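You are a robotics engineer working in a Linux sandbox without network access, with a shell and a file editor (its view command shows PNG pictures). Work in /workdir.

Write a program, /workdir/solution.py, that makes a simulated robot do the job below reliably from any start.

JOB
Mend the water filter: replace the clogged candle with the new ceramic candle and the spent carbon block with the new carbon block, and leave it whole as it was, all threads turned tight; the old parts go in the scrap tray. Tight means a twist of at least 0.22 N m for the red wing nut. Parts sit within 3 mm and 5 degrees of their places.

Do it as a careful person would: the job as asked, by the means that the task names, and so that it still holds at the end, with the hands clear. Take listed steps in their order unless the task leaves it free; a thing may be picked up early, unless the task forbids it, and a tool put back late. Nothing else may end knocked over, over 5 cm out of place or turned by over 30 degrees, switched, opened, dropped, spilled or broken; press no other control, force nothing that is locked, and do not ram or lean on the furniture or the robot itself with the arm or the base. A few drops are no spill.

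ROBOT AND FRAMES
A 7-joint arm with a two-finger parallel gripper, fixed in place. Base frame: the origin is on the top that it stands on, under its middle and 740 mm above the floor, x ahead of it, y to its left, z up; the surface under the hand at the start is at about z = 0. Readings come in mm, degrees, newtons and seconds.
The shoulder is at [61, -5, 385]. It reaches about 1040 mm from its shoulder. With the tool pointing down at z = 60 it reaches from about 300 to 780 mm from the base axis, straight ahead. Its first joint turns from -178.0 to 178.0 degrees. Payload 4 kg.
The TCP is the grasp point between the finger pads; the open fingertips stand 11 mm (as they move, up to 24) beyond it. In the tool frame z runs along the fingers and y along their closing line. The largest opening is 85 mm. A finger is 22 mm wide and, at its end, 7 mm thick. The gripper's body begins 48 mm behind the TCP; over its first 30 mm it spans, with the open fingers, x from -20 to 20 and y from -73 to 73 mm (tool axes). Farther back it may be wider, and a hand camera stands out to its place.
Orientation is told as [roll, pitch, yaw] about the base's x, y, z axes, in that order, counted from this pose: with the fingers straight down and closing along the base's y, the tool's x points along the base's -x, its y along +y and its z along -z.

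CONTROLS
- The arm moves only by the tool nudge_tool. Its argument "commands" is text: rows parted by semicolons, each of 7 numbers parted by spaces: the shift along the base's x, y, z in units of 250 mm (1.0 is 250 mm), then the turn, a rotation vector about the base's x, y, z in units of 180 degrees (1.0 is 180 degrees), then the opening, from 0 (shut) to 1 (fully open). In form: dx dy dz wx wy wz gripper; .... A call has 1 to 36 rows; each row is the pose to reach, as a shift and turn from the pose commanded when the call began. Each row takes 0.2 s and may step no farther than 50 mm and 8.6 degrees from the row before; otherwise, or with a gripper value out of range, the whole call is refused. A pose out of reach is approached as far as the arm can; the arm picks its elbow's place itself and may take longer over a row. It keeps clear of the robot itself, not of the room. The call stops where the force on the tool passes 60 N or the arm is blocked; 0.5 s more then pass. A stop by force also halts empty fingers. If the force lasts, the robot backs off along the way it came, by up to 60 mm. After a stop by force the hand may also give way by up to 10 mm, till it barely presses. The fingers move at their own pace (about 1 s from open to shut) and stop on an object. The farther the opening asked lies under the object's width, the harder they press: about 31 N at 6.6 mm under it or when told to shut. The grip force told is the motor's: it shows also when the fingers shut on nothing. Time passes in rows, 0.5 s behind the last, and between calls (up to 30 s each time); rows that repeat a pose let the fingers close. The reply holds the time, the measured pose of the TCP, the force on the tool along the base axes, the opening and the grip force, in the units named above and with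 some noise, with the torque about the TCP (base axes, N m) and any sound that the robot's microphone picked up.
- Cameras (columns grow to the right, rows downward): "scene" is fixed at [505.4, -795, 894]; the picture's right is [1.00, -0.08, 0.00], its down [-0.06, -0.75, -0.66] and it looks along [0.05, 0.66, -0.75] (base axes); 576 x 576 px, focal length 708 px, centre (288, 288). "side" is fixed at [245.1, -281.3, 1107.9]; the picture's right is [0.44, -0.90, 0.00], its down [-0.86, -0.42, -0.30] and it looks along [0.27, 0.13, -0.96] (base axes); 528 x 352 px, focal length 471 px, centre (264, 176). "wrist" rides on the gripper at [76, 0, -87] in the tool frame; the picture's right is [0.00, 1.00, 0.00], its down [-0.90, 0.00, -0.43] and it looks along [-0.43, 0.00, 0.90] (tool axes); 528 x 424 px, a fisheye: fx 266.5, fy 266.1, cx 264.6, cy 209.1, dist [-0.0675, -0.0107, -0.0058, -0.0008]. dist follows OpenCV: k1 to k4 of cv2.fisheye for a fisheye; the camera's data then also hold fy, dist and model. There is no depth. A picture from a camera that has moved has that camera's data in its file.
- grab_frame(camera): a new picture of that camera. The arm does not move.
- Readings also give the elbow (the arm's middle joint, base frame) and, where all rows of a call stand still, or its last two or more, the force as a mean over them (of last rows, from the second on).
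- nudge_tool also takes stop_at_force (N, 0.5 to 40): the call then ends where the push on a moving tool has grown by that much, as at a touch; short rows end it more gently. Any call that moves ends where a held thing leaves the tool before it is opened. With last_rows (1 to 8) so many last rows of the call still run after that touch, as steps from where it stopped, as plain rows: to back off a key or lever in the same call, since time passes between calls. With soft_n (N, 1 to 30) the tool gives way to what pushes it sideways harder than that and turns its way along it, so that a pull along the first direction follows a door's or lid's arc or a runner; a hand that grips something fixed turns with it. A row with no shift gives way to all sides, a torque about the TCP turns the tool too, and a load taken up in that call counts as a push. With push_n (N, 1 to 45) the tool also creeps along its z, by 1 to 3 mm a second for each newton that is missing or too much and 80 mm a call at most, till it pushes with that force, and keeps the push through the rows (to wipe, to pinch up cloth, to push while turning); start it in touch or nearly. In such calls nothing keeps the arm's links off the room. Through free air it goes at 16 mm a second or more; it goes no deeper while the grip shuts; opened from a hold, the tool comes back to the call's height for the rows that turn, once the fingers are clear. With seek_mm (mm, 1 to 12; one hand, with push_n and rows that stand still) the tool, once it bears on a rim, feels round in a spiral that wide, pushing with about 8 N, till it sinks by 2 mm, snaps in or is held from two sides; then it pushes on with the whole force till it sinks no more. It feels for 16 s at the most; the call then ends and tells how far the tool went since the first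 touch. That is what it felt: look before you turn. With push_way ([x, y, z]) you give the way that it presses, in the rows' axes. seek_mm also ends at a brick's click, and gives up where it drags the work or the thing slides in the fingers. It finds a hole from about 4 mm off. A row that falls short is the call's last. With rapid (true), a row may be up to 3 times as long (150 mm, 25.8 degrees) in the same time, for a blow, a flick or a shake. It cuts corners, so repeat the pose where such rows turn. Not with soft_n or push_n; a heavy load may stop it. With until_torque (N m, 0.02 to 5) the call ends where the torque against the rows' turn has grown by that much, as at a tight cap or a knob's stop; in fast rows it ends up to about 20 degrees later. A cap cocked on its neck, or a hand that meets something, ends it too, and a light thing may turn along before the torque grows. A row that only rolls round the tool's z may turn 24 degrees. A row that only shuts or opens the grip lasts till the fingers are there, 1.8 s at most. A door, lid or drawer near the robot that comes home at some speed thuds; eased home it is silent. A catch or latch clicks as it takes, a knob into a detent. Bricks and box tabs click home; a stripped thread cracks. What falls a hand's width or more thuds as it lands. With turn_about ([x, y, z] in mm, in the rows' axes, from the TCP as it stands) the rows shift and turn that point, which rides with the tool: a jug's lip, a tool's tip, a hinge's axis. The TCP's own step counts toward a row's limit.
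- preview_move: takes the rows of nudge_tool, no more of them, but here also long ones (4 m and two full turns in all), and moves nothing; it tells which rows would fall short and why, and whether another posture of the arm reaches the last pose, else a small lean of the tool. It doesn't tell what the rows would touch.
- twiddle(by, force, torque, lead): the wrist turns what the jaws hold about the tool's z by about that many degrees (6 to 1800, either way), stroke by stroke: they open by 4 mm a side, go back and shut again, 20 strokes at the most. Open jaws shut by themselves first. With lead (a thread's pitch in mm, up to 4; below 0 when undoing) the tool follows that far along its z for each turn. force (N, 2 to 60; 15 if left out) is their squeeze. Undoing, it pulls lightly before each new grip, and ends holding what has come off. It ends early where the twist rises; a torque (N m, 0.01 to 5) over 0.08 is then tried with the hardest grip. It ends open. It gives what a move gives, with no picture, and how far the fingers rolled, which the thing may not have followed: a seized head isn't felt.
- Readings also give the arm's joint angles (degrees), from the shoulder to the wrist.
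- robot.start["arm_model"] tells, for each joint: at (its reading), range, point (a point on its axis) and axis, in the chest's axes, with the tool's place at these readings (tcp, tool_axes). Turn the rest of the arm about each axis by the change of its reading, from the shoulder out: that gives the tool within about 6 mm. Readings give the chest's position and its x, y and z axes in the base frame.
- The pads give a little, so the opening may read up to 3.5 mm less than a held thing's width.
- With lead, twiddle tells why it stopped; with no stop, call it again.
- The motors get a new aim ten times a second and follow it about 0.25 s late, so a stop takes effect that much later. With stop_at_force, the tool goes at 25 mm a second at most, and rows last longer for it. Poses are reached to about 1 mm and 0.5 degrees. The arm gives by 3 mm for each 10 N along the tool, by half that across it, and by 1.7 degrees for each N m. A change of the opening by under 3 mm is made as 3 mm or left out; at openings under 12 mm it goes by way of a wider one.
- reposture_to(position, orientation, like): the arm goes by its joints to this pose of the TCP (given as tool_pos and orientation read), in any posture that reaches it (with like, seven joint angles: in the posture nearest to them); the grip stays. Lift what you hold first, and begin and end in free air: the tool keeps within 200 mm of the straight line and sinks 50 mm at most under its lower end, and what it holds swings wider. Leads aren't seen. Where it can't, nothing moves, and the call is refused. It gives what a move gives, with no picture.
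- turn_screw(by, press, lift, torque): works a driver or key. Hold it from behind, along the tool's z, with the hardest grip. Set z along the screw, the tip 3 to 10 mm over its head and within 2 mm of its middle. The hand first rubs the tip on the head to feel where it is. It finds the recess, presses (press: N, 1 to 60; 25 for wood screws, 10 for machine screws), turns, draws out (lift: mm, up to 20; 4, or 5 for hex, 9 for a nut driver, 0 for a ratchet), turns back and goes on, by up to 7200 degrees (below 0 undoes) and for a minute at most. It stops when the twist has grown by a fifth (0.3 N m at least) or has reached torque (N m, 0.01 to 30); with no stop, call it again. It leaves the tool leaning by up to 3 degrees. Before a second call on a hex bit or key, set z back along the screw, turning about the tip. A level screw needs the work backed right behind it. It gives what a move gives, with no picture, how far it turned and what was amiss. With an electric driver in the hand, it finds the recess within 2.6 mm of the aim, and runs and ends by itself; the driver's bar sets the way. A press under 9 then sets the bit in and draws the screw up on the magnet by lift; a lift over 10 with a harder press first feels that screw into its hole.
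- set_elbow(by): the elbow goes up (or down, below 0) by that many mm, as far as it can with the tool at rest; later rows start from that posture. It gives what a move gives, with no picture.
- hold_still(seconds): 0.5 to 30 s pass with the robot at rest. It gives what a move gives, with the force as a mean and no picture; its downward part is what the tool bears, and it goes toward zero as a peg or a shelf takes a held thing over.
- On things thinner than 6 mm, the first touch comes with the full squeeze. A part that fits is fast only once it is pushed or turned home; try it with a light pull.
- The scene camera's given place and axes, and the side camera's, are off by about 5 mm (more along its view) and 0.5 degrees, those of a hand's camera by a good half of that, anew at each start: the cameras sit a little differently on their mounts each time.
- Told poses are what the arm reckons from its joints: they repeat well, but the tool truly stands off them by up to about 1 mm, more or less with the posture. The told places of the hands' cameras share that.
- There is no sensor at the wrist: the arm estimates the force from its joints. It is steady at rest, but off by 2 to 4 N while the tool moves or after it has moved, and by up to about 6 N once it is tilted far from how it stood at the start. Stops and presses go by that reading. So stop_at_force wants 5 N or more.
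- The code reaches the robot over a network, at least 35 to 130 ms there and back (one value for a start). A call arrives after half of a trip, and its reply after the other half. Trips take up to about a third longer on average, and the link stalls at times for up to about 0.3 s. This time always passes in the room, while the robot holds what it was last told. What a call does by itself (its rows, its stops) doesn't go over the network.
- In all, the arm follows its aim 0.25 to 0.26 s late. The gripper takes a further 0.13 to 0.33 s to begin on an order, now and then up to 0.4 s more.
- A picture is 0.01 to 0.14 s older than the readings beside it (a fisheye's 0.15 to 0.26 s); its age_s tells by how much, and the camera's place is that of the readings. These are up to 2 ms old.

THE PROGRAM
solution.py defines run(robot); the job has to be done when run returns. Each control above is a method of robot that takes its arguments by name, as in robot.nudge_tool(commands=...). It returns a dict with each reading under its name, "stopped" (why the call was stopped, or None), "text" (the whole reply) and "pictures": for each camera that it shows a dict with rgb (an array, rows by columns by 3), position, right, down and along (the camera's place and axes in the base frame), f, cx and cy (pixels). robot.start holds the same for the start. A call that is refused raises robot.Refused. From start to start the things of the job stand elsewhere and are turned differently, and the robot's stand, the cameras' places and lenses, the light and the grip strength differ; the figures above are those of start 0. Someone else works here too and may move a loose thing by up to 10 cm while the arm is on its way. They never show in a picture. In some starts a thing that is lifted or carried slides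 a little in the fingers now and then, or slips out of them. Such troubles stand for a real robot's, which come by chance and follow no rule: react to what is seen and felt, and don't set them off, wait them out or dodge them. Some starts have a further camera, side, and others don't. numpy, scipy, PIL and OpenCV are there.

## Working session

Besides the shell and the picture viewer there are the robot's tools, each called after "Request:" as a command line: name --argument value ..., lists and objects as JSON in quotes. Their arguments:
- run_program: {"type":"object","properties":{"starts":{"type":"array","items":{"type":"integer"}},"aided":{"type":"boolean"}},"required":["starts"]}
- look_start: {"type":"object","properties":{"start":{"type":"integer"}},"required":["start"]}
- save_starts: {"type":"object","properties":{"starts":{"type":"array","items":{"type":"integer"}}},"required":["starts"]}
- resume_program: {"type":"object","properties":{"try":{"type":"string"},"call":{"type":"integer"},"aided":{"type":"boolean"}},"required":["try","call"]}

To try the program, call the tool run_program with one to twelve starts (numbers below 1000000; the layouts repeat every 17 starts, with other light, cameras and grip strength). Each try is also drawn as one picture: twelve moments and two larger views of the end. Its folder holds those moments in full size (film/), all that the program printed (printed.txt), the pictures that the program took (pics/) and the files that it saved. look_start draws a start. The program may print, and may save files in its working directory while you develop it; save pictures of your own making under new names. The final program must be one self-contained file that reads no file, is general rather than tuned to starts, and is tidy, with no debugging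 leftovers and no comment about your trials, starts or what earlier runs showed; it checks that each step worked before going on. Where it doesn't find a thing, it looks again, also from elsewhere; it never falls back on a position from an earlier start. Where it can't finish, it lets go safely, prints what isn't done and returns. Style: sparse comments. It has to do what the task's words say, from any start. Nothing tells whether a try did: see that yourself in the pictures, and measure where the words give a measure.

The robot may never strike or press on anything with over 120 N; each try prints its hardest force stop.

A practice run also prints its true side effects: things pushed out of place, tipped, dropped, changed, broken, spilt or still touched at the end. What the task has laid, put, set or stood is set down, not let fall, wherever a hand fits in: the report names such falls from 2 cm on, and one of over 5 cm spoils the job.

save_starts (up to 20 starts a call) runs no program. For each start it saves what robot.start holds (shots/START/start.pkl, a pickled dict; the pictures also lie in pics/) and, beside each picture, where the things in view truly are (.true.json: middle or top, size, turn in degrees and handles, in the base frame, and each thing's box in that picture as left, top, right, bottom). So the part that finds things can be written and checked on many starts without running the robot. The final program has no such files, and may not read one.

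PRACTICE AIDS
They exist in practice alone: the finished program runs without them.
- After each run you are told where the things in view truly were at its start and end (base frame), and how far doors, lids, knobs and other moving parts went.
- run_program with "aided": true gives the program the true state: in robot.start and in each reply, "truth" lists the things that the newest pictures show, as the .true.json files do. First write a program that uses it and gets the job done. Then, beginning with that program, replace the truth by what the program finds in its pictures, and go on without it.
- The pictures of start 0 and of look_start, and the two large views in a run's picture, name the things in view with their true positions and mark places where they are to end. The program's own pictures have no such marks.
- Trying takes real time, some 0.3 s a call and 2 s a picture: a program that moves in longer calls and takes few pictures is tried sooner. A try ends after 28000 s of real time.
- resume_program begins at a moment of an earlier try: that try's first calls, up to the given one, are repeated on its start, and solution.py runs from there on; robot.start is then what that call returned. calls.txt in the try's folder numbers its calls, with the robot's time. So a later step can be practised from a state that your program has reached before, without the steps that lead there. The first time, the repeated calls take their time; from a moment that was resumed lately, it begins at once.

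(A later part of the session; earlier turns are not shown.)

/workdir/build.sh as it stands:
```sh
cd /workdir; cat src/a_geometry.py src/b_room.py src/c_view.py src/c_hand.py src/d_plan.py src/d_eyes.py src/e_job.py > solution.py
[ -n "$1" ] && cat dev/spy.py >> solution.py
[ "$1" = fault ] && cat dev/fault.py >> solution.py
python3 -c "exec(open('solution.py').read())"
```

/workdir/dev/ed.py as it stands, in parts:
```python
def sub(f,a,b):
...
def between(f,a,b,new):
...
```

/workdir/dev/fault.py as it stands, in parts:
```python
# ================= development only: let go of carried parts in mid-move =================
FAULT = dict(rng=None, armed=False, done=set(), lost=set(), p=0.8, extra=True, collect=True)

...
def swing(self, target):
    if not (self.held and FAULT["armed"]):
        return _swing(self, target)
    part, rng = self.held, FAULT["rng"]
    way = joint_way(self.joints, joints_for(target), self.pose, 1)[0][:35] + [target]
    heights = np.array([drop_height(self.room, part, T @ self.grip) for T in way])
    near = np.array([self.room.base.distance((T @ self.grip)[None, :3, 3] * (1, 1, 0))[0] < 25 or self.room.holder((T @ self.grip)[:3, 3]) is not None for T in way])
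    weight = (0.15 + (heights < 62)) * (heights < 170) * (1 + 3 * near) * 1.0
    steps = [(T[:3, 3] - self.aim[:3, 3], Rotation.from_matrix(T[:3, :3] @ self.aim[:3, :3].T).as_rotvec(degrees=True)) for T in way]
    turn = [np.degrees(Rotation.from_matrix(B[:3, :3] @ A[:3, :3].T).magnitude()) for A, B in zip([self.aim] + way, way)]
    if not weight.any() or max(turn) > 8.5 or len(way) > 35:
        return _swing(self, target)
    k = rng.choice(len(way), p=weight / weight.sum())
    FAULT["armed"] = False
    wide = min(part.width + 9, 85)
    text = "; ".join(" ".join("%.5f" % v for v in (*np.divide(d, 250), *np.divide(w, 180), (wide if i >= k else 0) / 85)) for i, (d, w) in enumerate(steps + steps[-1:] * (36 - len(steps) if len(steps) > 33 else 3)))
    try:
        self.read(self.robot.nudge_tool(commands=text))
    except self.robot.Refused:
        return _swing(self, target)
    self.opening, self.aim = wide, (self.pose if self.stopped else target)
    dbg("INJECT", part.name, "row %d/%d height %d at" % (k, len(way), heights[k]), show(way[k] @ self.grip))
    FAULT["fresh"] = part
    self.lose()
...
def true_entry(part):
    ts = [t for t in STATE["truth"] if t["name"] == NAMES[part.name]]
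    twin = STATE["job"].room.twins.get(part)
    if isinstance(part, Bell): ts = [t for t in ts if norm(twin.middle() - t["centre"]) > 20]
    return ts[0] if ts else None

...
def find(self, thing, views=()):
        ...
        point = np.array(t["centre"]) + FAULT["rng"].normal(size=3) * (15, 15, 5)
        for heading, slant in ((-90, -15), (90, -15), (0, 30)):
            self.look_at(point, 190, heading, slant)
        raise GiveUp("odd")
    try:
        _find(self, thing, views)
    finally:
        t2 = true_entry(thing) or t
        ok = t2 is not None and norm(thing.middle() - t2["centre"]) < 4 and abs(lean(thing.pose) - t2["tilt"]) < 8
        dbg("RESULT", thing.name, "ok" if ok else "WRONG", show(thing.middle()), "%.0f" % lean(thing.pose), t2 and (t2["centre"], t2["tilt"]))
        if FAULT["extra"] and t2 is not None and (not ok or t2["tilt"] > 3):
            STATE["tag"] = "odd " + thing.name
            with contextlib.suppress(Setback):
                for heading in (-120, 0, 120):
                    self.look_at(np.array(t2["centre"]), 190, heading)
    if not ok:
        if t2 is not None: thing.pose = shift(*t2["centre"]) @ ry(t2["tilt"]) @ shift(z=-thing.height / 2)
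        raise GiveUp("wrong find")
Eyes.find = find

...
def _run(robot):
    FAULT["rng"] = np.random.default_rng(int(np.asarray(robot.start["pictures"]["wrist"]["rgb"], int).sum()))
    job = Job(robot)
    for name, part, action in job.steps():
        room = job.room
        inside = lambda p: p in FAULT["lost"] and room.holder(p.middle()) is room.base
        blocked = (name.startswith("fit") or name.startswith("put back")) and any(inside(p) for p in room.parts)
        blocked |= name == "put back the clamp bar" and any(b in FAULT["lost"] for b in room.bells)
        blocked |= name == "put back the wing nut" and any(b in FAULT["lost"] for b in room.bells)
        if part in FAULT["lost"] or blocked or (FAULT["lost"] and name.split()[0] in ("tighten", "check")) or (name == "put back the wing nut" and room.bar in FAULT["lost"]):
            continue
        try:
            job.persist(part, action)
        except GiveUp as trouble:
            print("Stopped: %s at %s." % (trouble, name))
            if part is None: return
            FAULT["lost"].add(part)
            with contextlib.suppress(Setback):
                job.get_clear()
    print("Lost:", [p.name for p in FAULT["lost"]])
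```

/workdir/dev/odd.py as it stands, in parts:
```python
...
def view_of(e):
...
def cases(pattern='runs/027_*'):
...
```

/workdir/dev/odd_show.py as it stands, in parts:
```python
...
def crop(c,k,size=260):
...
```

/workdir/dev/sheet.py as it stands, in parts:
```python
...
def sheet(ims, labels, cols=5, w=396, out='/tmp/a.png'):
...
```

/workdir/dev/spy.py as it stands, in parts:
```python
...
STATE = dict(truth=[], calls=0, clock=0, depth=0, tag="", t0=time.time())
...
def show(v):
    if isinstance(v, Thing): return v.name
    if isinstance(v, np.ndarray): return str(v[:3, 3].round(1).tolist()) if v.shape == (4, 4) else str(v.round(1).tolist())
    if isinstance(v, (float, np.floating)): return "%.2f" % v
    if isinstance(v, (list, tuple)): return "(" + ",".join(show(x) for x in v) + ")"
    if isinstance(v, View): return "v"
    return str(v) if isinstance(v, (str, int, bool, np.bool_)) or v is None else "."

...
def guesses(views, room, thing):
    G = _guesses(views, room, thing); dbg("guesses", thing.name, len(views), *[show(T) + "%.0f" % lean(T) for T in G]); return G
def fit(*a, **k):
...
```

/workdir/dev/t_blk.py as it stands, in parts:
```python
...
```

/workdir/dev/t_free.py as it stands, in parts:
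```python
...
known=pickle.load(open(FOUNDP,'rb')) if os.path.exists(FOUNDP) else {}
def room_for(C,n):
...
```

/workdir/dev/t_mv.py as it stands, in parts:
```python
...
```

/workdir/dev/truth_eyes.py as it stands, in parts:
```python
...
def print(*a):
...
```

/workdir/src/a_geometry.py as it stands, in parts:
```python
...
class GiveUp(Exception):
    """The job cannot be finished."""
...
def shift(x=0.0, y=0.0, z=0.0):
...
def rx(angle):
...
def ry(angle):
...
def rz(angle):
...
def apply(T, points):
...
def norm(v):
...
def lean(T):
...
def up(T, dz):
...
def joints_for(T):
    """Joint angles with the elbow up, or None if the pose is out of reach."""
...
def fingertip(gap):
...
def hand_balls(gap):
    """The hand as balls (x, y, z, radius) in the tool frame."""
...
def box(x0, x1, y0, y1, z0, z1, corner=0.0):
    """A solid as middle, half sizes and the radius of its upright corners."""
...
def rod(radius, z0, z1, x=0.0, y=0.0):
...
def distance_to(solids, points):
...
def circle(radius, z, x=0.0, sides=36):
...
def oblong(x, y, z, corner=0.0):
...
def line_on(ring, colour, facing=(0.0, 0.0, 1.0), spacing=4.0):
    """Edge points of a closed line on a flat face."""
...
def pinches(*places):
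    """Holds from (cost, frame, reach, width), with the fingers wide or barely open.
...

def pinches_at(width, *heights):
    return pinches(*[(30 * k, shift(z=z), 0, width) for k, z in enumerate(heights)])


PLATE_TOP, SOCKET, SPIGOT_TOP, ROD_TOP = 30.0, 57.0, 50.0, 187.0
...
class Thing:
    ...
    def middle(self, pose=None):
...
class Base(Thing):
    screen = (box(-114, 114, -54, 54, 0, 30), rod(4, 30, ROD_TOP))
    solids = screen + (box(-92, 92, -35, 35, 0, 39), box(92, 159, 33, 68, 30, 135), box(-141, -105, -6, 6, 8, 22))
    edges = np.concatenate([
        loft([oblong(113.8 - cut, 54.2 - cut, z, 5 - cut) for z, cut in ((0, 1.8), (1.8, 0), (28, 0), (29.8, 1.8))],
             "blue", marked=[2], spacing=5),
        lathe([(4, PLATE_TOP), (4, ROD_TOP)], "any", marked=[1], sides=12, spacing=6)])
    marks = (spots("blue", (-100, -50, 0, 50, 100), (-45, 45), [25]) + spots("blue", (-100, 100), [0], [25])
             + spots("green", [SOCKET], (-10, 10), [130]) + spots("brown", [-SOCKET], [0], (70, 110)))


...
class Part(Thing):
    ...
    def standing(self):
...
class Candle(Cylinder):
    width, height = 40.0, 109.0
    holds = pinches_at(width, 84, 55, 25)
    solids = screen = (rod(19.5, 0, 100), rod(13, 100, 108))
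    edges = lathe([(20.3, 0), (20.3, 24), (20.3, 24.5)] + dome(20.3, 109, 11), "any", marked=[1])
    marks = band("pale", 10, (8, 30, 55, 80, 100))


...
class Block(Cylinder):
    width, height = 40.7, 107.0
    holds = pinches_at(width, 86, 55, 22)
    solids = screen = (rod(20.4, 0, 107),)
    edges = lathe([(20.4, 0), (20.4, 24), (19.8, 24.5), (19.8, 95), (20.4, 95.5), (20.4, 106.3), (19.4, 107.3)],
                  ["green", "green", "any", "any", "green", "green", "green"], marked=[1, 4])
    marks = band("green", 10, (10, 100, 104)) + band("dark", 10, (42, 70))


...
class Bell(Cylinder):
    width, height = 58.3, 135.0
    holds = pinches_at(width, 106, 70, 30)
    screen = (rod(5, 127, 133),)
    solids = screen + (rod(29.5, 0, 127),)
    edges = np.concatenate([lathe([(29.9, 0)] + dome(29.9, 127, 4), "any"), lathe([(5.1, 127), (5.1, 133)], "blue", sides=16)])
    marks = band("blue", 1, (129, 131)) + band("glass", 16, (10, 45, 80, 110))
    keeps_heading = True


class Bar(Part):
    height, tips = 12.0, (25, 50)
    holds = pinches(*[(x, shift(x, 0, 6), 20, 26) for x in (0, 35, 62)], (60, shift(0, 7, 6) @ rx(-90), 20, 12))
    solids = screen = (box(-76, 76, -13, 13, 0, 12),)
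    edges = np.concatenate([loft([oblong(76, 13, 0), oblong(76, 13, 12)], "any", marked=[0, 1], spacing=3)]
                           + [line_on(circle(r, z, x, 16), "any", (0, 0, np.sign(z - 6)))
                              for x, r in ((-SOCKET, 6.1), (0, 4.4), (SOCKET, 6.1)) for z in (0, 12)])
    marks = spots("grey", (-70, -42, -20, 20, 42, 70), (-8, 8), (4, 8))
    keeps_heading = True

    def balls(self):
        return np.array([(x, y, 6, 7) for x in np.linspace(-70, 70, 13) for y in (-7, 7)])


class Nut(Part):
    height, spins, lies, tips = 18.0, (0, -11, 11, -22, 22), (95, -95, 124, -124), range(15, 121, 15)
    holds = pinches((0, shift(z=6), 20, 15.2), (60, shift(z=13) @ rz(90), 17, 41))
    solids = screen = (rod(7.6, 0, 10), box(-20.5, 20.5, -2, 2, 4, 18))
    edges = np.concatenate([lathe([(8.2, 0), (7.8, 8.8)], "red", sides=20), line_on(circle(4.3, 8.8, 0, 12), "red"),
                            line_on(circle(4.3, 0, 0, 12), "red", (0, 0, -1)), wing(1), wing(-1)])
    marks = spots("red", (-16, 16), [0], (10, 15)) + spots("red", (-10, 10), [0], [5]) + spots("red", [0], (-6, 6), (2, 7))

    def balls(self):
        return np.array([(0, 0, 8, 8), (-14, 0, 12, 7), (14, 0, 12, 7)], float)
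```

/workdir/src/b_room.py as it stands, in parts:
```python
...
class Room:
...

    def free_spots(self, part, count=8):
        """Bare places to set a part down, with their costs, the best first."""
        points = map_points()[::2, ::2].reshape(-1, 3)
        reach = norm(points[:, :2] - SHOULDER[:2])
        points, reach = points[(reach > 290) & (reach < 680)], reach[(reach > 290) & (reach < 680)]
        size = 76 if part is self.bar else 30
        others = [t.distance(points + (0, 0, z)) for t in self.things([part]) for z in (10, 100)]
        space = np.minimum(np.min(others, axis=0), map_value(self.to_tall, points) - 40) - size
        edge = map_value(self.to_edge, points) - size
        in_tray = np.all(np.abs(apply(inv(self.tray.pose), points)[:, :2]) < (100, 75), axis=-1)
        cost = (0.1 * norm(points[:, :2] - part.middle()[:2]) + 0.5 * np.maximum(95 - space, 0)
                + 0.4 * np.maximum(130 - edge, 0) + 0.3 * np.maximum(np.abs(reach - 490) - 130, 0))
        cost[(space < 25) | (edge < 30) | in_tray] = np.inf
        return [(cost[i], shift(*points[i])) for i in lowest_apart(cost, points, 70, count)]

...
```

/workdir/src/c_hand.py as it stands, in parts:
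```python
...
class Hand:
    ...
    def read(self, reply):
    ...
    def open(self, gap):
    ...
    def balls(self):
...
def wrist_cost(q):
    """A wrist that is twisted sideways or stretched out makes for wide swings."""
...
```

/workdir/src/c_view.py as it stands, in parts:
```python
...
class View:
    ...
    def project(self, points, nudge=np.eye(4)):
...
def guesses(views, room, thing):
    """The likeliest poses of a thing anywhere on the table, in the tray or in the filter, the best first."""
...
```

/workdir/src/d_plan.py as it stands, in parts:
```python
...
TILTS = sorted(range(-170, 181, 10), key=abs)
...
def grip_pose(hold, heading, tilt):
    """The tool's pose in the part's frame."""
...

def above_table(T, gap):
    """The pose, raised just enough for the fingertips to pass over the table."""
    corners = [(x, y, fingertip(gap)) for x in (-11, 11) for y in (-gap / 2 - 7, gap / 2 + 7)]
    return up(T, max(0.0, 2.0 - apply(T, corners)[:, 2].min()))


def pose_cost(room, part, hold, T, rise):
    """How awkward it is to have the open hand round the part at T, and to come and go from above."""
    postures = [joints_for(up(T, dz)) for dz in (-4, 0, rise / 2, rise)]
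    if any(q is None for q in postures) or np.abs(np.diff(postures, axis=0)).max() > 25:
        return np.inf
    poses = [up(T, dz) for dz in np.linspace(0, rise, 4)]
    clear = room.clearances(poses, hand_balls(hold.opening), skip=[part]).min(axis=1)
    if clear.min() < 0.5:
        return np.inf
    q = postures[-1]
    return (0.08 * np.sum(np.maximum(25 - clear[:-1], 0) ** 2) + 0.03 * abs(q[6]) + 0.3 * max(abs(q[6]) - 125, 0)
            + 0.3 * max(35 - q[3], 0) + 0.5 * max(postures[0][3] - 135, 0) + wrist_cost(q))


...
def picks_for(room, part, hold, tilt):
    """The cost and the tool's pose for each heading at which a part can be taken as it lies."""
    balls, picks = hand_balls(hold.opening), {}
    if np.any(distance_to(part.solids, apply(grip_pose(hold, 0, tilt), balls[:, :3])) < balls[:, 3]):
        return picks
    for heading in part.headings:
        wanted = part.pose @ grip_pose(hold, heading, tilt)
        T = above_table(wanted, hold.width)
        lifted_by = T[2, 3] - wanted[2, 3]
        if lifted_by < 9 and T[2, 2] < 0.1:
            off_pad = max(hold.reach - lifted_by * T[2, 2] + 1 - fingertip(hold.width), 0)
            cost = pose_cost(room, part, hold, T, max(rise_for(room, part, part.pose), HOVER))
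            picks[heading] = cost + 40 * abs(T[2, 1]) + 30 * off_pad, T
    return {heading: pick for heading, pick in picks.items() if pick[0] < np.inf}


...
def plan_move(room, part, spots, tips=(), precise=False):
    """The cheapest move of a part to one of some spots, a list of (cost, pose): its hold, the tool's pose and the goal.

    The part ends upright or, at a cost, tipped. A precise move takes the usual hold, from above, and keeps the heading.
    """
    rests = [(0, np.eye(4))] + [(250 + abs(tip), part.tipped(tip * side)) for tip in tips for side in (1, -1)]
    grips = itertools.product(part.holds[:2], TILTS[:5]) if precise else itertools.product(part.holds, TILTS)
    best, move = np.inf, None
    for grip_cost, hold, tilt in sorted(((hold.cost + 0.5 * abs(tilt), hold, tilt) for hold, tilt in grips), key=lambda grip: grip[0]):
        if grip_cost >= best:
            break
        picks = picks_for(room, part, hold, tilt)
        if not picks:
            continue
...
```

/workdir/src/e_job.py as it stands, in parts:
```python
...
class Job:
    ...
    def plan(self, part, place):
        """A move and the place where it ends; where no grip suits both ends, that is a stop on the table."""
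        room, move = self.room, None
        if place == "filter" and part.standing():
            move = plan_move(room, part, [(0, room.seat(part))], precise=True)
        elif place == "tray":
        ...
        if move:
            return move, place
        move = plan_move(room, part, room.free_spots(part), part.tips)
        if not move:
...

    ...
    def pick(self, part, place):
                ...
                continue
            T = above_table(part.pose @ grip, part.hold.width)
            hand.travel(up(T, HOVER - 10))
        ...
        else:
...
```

View /tmp/a.png

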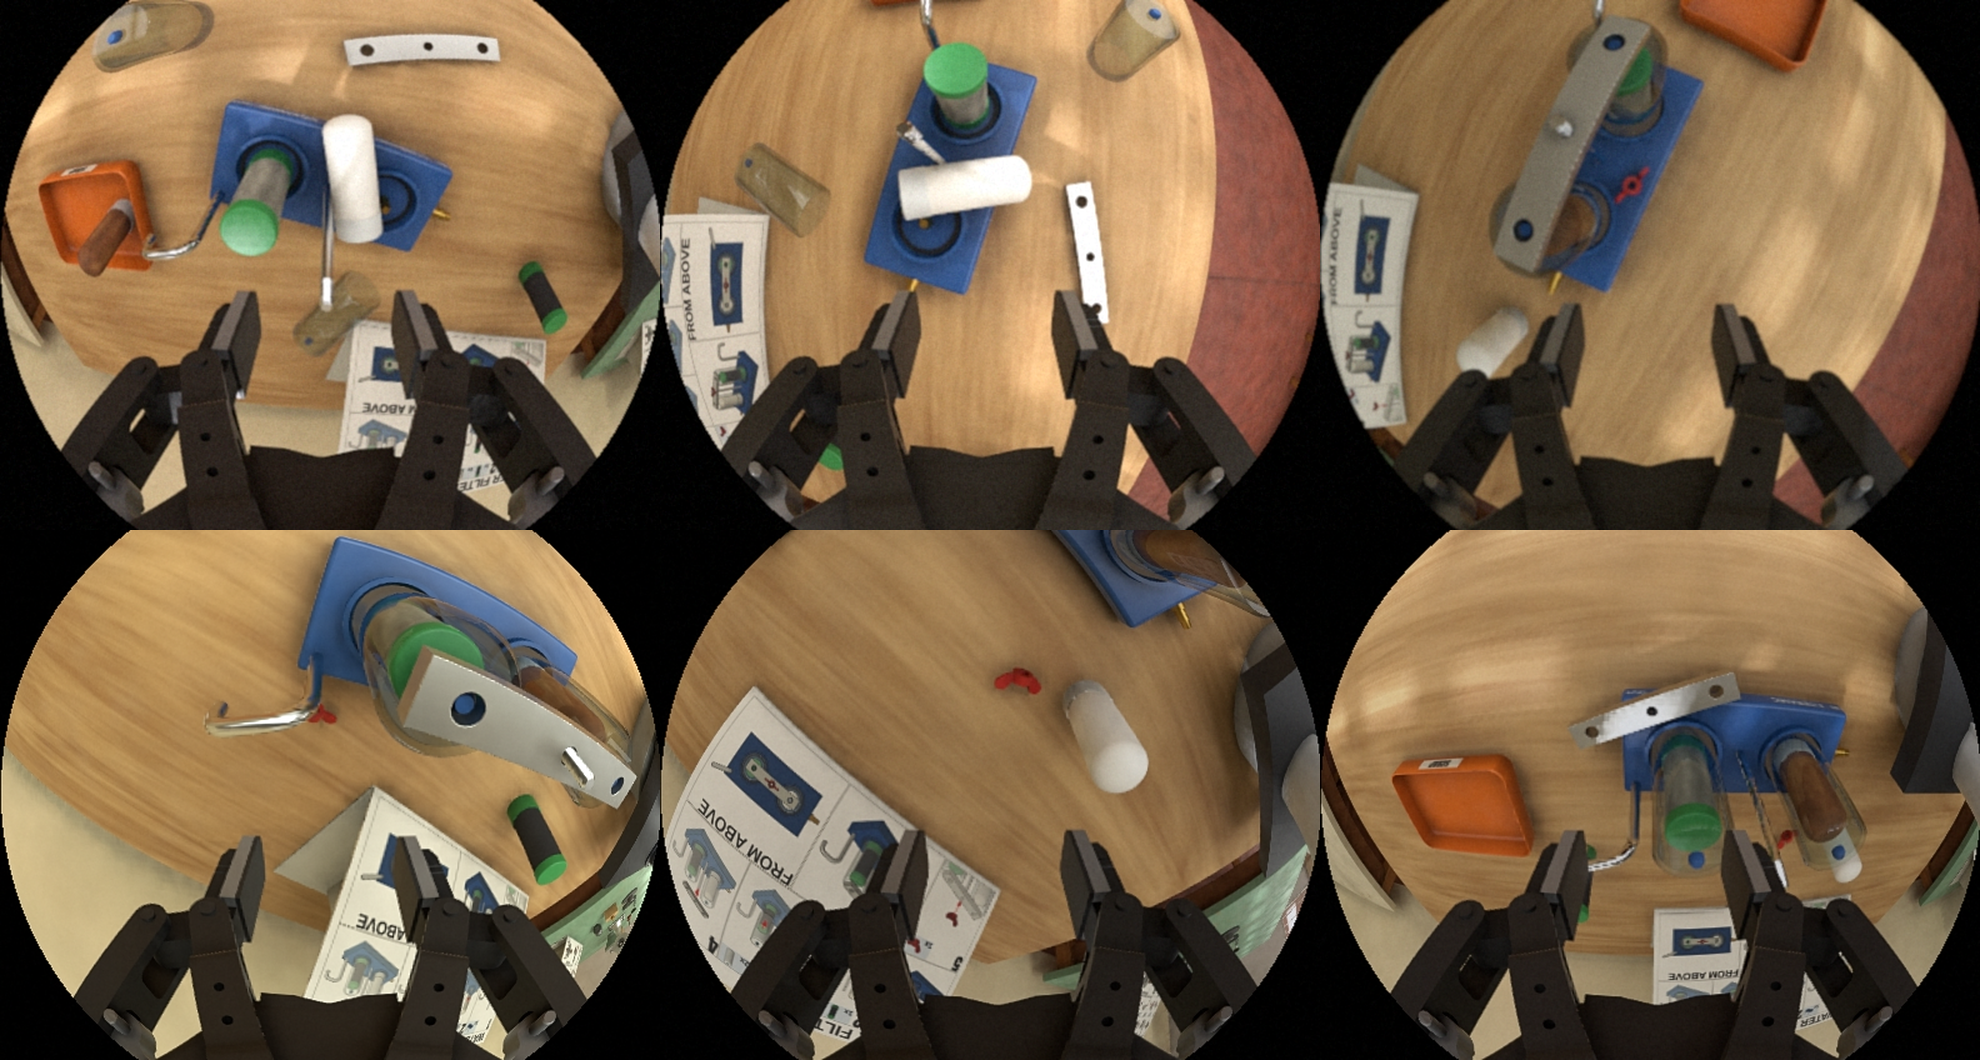

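```bash
cd /workdir && cat > /tmp/t.py <<'E'
exec(open('/workdir/dev/t_free.py').read().rsplit("\nif __name__",1)[0])
C=cases()
n=40; room,part=room_for(C,n); part.pose=known[n]; print(part.pose.round(2))
hold=part.holds[2]
for tilt in (70,80,90,100,110,-70,-80,-90,-100,-110):
    w=part.pose@grip_pose(hold,0,tilt); T=above_table(w,hold.width); balls=hand_balls(hold.opening)
    print(tilt,round(T[2,3]-w[2,3],1),round(T[2,2],2),(distance_to(part.solids, apply(grip_pose(hold, 0, tilt), balls[:, :3])) - balls[:, 3]).min().round(1),joints_for(T))
n=10; room,part=room_for(C,n); part.pose=known[n]
for hold in part.holds:
    for tilt in TILTS:
        p=picks_for(room,part,hold,tilt)
        if p: print(hold.cost,tilt,{h:round(c[0]) for h,c in p.items()})
T=above_table(part.pose@grip_pose(part.holds[2],0,-140),40); print([joints_for(up(T,dz)) for dz in (-4,0,27,55)])
E
python3 /tmp/t.py
```

```text
[[ 5.6000e-01  8.0000e-02  8.2000e-01  2.7970e+02]
 [-7.8000e-01 -2.7000e-01  5.6000e-01 -2.0181e+02]
 [ 2.6000e-01 -9.6000e-01 -9.0000e-02  8.4600e+00]
 [ 0.0000e+00  0.0000e+00  0.0000e+00  1.0000e+00]]
70 11.1 -0.87 12.0 [ -9.52712004  57.10665204   0.         132.2864268  -88.33388496
 -28.09684901 127.66526169]
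80 9.7 -0.93 12.0 [-16.9994636   55.39447829   0.         139.99993416 -51.4762843
 -27.68047785  99.10006878]
90 8.0 -0.96 12.0 None
100 8.0 -0.96 12.0 None
110 9.6 -0.93 12.0 None
-70 0.0 0.93 12.0 None
-80 0.0 0.96 12.0 None
-90 0.0 0.96 12.0 None
-100 0.0 0.93 12.0 None
-110 1.8 0.87 12.0 None
30 -140 {0: 108}
[array([-10.71029224,  59.48050272,   0.        , 109.73478076,
        64.39499024,  43.93159162,   4.05636963]), array([-10.71029224,  58.91217137,   0.        , 109.90630874,
        64.02524522,  44.10423115,   4.57052868]), array([-10.71029224,  55.08402486,   0.        , 110.87500014,
        61.46110175,  45.41434671,   8.18080785]), array([-10.71029224,  51.14626748,   0.        , 111.52729442,
        58.73211948,  47.05308022,  12.12481396])]
```

```bash
cd /workdir && cat > /tmp/t.py <<'E'
exec(open('/workdir/dev/t_free.py').read().rsplit("\nif __name__",1)[0])
C=cases(); ims=[]
solids=(rod(35,30,39,x=57),rod(35,30,39,x=-57),rod(7,30,135,x=99,y=40),box(92,159,33,68,100,135))
def wire(s):
    m,h,r=np.array(s[:3]),np.array(s[3:6]),s[6]
    rings=[oblong(h[0],h[1],m[2]+z,r)+(m[0],m[1],0) for z in (-h[2],h[2])]
    return np.concatenate([line_on(R,'any',spacing=2)['point'] for R in rings])
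for n,k in ((10,0),(10,1),(10,2),(29,0),(29,1),(29,2),(3,1),(26,0)):
    c=C[n]; e=c['S'][c['odd'][k]]; v=view_of(e); B=np.array(e['room']['filter base'])
    pts=v.project(apply(B,np.concatenate([wire(s) for s in solids]))); im=Image.fromarray(v.lens['rgb'])
    cc=(pts.min(0)+pts.max(0))/2; h=(pts.max(0)-pts.min(0)).max()/2+10; bx=[int(x) for x in (cc[0]-h,cc[1]-h,cc[0]+h,cc[1]+h)]; kk=480/(bx[2]-bx[0])
    a=np.array(im.crop(bx).resize((480,480),Image.BICUBIC))
    for u,w in (pts-bx[:2]+0.5)*kk: cv2.circle(a,(int(u),int(w)),1,(255,0,255),-1)
    ims.append(Image.fromarray(a))
sheet(ims,['']*8,4,480)
E
python3 /tmp/t.py
```

```text
(no output)
```

View /tmp/a.png

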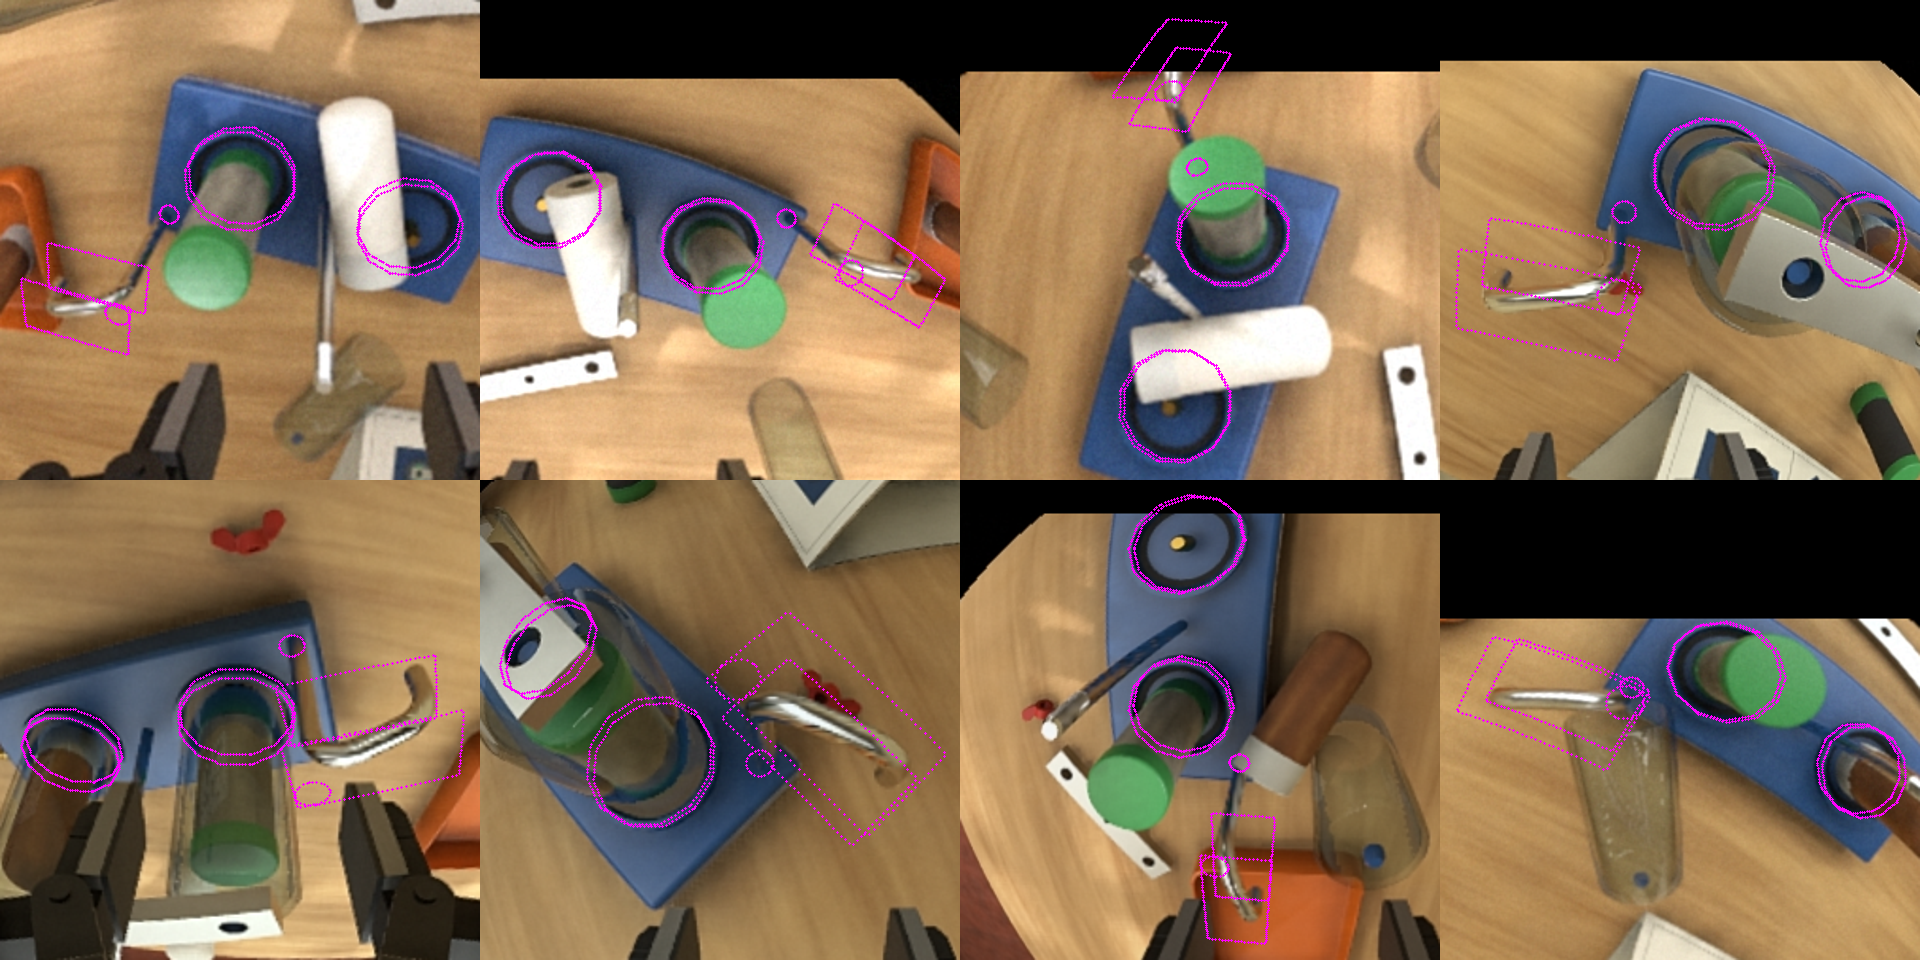

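```bash
cd /workdir && python3 - <<'E'
exec(open('dev/ed.py').read())
A='a_geometry.py'
sub(A,'''    solids = screen + (box(-92, 92, -35, 35, 0, 39), box(92, 159, 33, 68, 30, 135), box(-141, -105, -6, 6, 8, 22))
''','''    solids = screen + tuple(rod(r, 0, top, x) for r, top in ((36, 39), (4, SPIGOT_TOP)) for x in (-SOCKET, SOCKET))
    solids += rod(7, 0, 130, 100, 42), box(92, 159, 33, 68, 92, 135), box(-141, -105, -6, 6, 8, 22)
''')
sub(A,'''def pinches_at(width, *heights):
    return pinches(*[(30 * k, shift(z=z), 0, width) for k, z in enumerate(heights)])
''','''def pinches_at(width, usual, *others):
    return pinches((0, shift(z=usual), 0, width), *[(30 + 10 * k, shift(z=z), 8, width) for k, z in enumerate(others)])
''')
sub(A,'pinches_at(width, 84, 55, 25)','pinches_at(width, 84, 88, 55, 18)')
sub(A,'pinches_at(width, 86, 55, 22)','pinches_at(width, 86, 92, 55, 15)')
sub(A,'pinches_at(width, 106, 70, 30)','pinches_at(width, 106, 110, 70, 22)')
sub(A,'''pinches(*[(x, shift(x, 0, 6), 20, 26) for x in (0, 35, 62)], (60, shift(0, 7, 6) @ rx(-90), 20, 12))''',
'''pinches(*[(x + 4 * abs(skew), shift(x, 0, 6) @ rx(skew), 20, 26) for x in (0, 35, 65) for skew in (0, -15, 15)],
                    (60, shift(0, 7, 6) @ rx(-90), 20, 12))''')
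sub(A,'''pinches((0, shift(z=6), 20, 15.2), (60, shift(z=13) @ rz(90), 17, 41))''',
'''pinches(*[(abs(skew), shift(z=6) @ rz(skew), 20, 15.2) for skew in (0, -25, 25)],
                    *[(60 + abs(skew), shift(z=13) @ rz(90 + skew), 17, 40.5) for skew in (0, -15, 15)])''')
P='d_plan.py'
between(P,'def above_table','def pose_cost','''def above_floor(part, hold, T):
    """The tool's pose, raised just enough for the fingertips to pass over what the part rests on."""
    corners = [(x, y, fingertip(hold.width)) for x in (-11, 11) for y in (-hold.width / 2 - 7, hold.width / 2 + 7)]
    floor = max(apply(part.pose, part.edges["point"])[:, 2].min(), 0.0)
    return up(T, max(0.0, floor + 2.0 - apply(T, corners)[:, 2].min()))


''')
sub(P,'above_table(wanted, hold.width)','above_floor(part, hold, wanted)')
J='e_job.py'
s=open('src/'+J).read().replace('above_table(part.pose @ grip, part.hold.width)','above_floor(part, part.hold, part.pose @ grip)'); open('src/'+J,'w').write(s)
E
sed -i 's/above_table(w,hold.width)/above_floor(part,hold,w)/' dev/t_blk.py
sh build.sh && (timeout 570 python3 dev/t_mv.py 10 11 19 3 4 23 25 > /tmp/o1 &  timeout 570 python3 dev/t_mv.py 29 35 36 40 41 43 44 > /tmp/o2; wait; cat /tmp/o1 /tmp/o2); python3 dev/t_blk.py 11 19 29 41 | sed 's/np.float64//g'
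```

```text
10 new candle lean 100 r470 hold 30/64 tool 63->40 ends 0 r658 2s
11 wing nut lean 0 r579 NONE 0s
19 new candle lean 91 r673 NONE 1s
3 clogged candle lean 110 r520 hold 30/64 tool 41->70 ends 0 r584 2s
4 new candle lean 90 r429 hold 40/64 tool 10->80 ends 0 r638 2s
23 spent carbon block lean 90 r683 hold 50/64 tool 30->60 ends 0 r594 2s
25 wing nut lean 124 r397 hold 60/64 tool 6->40 ends 90 r419 1s | hold 60/64 tool 15->35 ends 45 r430 2s | hold 60/64 tool 15->35 ends 45 r430 1s
29 wing nut lean 124 r543 NONE 0s
35 wing nut lean 124 r678 hold 60/64 tool 4->45 ends 75 r591 3s | hold 60/64 tool 25->40 ends 30 r588 3s
36 clogged candle lean 51 r566 hold 50/64 tool 30->10 ends 90 r748 4s | hold 0/64 tool 20->70 ends 0 r700 1s
40 wing nut lean 95 r345 NONE 0s
41 clamp bar lean 0 r398 hold 125/50 tool 15->15 ends 0 r522 0s
43 carbon block's bell lean 90 r534 hold 50/82 tool 41->60 ends 0 r580 2s
44 spent carbon block lean 90 r497 hold 50/64 tool 10->10 ends 90 r456 2s | hold 40/64 tool 10->80 ends 0 r420 2s
11 wing nut [-11. -35.  39.] [((0.4), (3.3), 'filter base', 120, -60, 180, True), ((0.3), (33.5), "carbon block's bell", 70, 60, 180, True), ((0.3), (4.0), "carbon block's bell", 70, -60, 0, True), ((0.1), (34.7), "candle's bell", 120, 50, 0, True)]
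19 new candle [  1. 107.  29.] [((-1.1), (11.7), "candle's bell", 75, 120, 225, True), ((-1.1), (11.7), "candle's bell", 75, -120, 45, True), ((-1.2), (11.5), "candle's bell", 30, 120, 225, True), ((-1.2), (11.5), "candle's bell", 30, -120, 45, True)]
29 wing nut [ 91. 101.   6.] [((-5.8), (6.7), 'tall', 60, 110, 180, True), ((-5.8), (4.5), 'tall', 105, 110, 180, True), ((-9.9), (6.9), 'filter base', 60, -100, 0, True), ((-9.9), (4.8), 'filter base', 105, -100, 0, True)]
41 clamp bar [ 87. -48.  36.] [((18.5), (33.5), 'filter base', 125, -20, 0, True), ((18.2), (33.2), 'filter base', 125, -10, 0, True), ((18.1), (33.0), "carbon block's bell", 170, 10, 180, True), ((16.0), (33.2), 'filter base', 125, 10, 180, True)]
```

```bash
cd /workdir && python3 - <<'E'
exec(open('dev/ed.py').read())
P='d_plan.py'
sub(P,'''    if clear.min() < 0.5:
        return np.inf
    q = postures[-1]
    return (0.08 * np.sum(np.maximum(25 - clear[:-1], 0) ** 2) + 0.03 * abs(q[6]) + 0.3 * max(abs(q[6]) - 125, 0)
            + 0.3 * max(35 - q[3], 0) + 0.5 * max(postures[0][3] - 135, 0) + wrist_cost(q))
''','''    if clear.min() < -1.5 or clear[-1] < 0.5:
        return np.inf
    q = postures[-1]
    nearness = 0.08 * np.sum(np.maximum(25 - clear[:-1], 0) ** 2) + 100 * max(0.5 - clear.min(), 0)
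    return (nearness + 0.03 * abs(q[6]) + 0.3 * max(abs(q[6]) - 125, 0) + 0.3 * max(35 - q[3], 0)
            + 0.5 * max(postures[0][3] - 135, 0) + wrist_cost(q))
''')
sub(P,'(250 + abs(tip),','(100 + 3 * abs(tip),')
E
sh build.sh && (timeout 570 python3 dev/t_mv.py 11 19 25 > /tmp/o1 &  timeout 570 python3 dev/t_mv.py 35 36 44 > /tmp/o2; wait; cat /tmp/o1 /tmp/o2)
cat > dev/t_guess.py <<'E'
exec(open('/workdir/dev/t_free.py').read().rsplit("\nif __name__",1)[0])
C=cases()
for n in map(int,sys.argv[1:]):
    c=C[n]; room,part=room_for(C,n); V=[view_of(c['S'][k]) for k in c['round']]; part.pose=np.array(c['S'][c['round'][0]]['room'][part.name]); t0=time.time()
    G=guesses(V,room,part); centre=np.array(c['truth']['centre'])
    print(n,part.name,'tilt',c['truth']['tilt'],[round(norm((part.middle(T)-centre)[:2])) for T in G],'last',round(norm(part.pose[:2,3]-centre[:2])),'base',round(norm(room.base.pose[:2,3]-centre[:2])),'%.0fs'%(time.time()-t0),flush=True)
E
(timeout 500 python3 dev/t_guess.py $(seq 0 22) > /tmp/o1 &  timeout 500 python3 dev/t_guess.py $(seq 23 44) > /tmp/o2; wait; cat /tmp/o1 /tmp/o2)
```

```text
11 wing nut lean 0 r579 hold 70/25 tool 60->60 ends 0 r528 2s
19 new candle lean 91 r673 NONE 1s
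25 wing nut lean 124 r397 hold 60/64 tool 4->45 ends 75 r419 2s | hold 60/64 tool 15->35 ends 45 r430 2s | hold 60/64 tool 15->35 ends 45 r430 2s
35 wing nut lean 124 r678 hold 60/64 tool 14->65 ends 45 r652 2s | hold 60/64 tool 35->45 ends 15 r652 1s
36 clogged candle lean 51 r566 hold 50/64 tool 30->10 ends 90 r748 3s | hold 0/64 tool 20->70 ends 0 r700 0s
44 spent carbon block lean 90 r497 hold 50/64 tool 10->10 ends 90 r456 2s | hold 40/64 tool 10->80 ends 0 r420 2s
0 new carbon block tilt 90 [1, 26, 26] last 215 base 282 3s
1 candle's bell tilt 90 [0, 21, 40] last 161 base 250 2s
2 carbon block's bell tilt 90 [1, 204, 43] last 136 base 251 3s
3 clogged candle tilt 111 [1, 2, 18] last 57 base 97 2s
4 new candle tilt 90 [3, 40, 15] last 110 base 175 2s
5 clamp bar tilt 180 [1, 12, 343] last 260 base 217 4s
6 candle's bell tilt 109 [737, 484] last 378 base 333 2s
7 carbon block's bell tilt 112 [28, 11, 34] last 127 base 151 2s
8 spent carbon block tilt 90 [3, 27, 80] last 234 base 230 3s
9 candle's bell tilt 90 [1, 47, 32] last 109 base 199 2s
10 new candle tilt 100 [539, 27, 307] last 50 base 30 2s
11 wing nut tilt 0 [] last 149 base 37 3s
12 candle's bell tilt 112 [12, 23, 33] last 38 base 110 2s
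13 carbon block's bell tilt 90 [1, 25, 32] last 176 base 265 2s
14 clogged candle tilt 91 [51, 20, 39] last 106 base 353 2s
15 spent carbon block tilt 61 [7, 47, 98] last 83 base 168 3s
16 new carbon block tilt 90 [1, 38, 22] last 39 base 206 3s
17 candle's bell tilt 90 [6, 58, 34] last 146 base 196 3s
18 clogged candle tilt 91 [3, 709, 27] last 172 base 149 2s
19 new candle tilt 92 [4, 258, 248] last 121 base 106 2s
20 carbon block's bell tilt 90 [353, 231, 334] last 324 base 235 3s
21 candle's bell tilt 90 [0, 29, 25] last 339 base 251 2s
22 carbon block's bell tilt 90 [1, 52, 80] last 150 base 184 3s
23 spent carbon block tilt 90 [0, 94, 93] last 214 base 205 3s
24 new carbon block tilt 90 [0, 22, 34] last 210 base 190 3s
25 wing nut tilt 124 [2] last 151 base 116 3s
26 carbon block's bell tilt 105 [8, 54, 26] last 71 base 125 3s
27 clogged candle tilt 0 [214, 245, 101] last 236 base 48 2s
28 spent carbon block tilt 69 [3, 30, 5] last 103 base 183 3s
29 wing nut tilt 124 [1, 21] last 142 base 136 3s
30 carbon block's bell tilt 90 [119] last 346 base 598 2s
31 clogged candle tilt 90 [2, 19, 77] last 114 base 208 2s
32 new candle tilt 64 [3, 274, 255] last 94 base 75 2s
33 spent carbon block tilt 90 [1, 25, 96] last 151 base 179 3s
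34 candle's bell tilt 90 [3, 177, 171] last 170 base 172 2s
35 wing nut tilt 124 [2] last 151 base 224 4s
36 clogged candle tilt 50 [589, 3, 175] last 201 base 95 2s
37 new candle tilt 90 [1, 23, 42] last 226 base 247 2s
38 new carbon block tilt 90 [2, 95, 96] last 257 base 288 4s
39 carbon block's bell tilt 90 [1, 199, 198] last 201 base 240 3s
40 wing nut tilt 95 [1] last 108 base 190 4s
41 clamp bar tilt 180 [9, 17, 96] last 36 base 99 4s
42 candle's bell tilt 90 [34, 1, 66] last 65 base 151 2s
43 carbon block's bell tilt 90 [1, 48, 160] last 86 base 207 2s
44 spent carbon block tilt 90 [1, 24, 42] last 143 base 218 3s
```

```bash
cd /workdir && python3 - <<'E'
exec(open('dev/ed.py').read())
sub('e_job.py','room.free_spots(part), part.tips)','room.free_spots(part, 8 if part.standing() else 24), part.tips)')
sub('b_room.py','def free_spots(self, part, count=8):','def free_spots(self, part, count):')
s=open('dev/fault.py').read()
s=s.replace('p=0.8, extra=True, collect=True','p=0.5, extra=False, collect=False').replace('min(part.width + 9, 85)','min(part.hold.width + 9, 85)')
s=s.replace('twin = STATE["job"].room.twins.get(part)','twin = next(b for b in STATE["job"].room.bells if b is not part)')
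s=s.replace('abs(lean(thing.pose) - t2["tilt"]) < 8','min(abs(lean(thing.pose) - t2["tilt"]), abs(180 - lean(thing.pose) - t2["tilt"]) if isinstance(thing, Bar) else 99) < 8')
s=s.replace('''    if not ok:
        if t2 is not None: thing.pose = shift(*t2["centre"]) @ ry(t2["tilt"]) @ shift(z=-thing.height / 2)
        raise GiveUp("wrong find")
''','')
s=s.replace('''            if part is None: return
''','''            if part is None or "found" in str(trouble): return
''')
open('dev/fault.py','w').write(s)
s=open('dev/spy.py').read()
s=s.replace('''    if isinstance(v, Thing): return v.name
''','''    if isinstance(v, Thing): return v.name
    if isinstance(v, Hold): return "hold%d" % v.cost
''').replace('''str(v[:3, 3].round(1).tolist()) if v.shape''','''str(v[:3, 3].round(1).tolist()) + ("%.0f" % lean(v) if 0.5 < lean(v) < 179.5 else "") if v.shape''').replace('show(T) + "%.0f" % lean(T)','show(T)')
open('dev/spy.py','w').write(s)
E
sed -i 's/room.free_spots(part)/room.free_spots(part,8 if part.standing() else 24)/' dev/t_mv.py; sh build.sh fault
```

```text
(no output)
```

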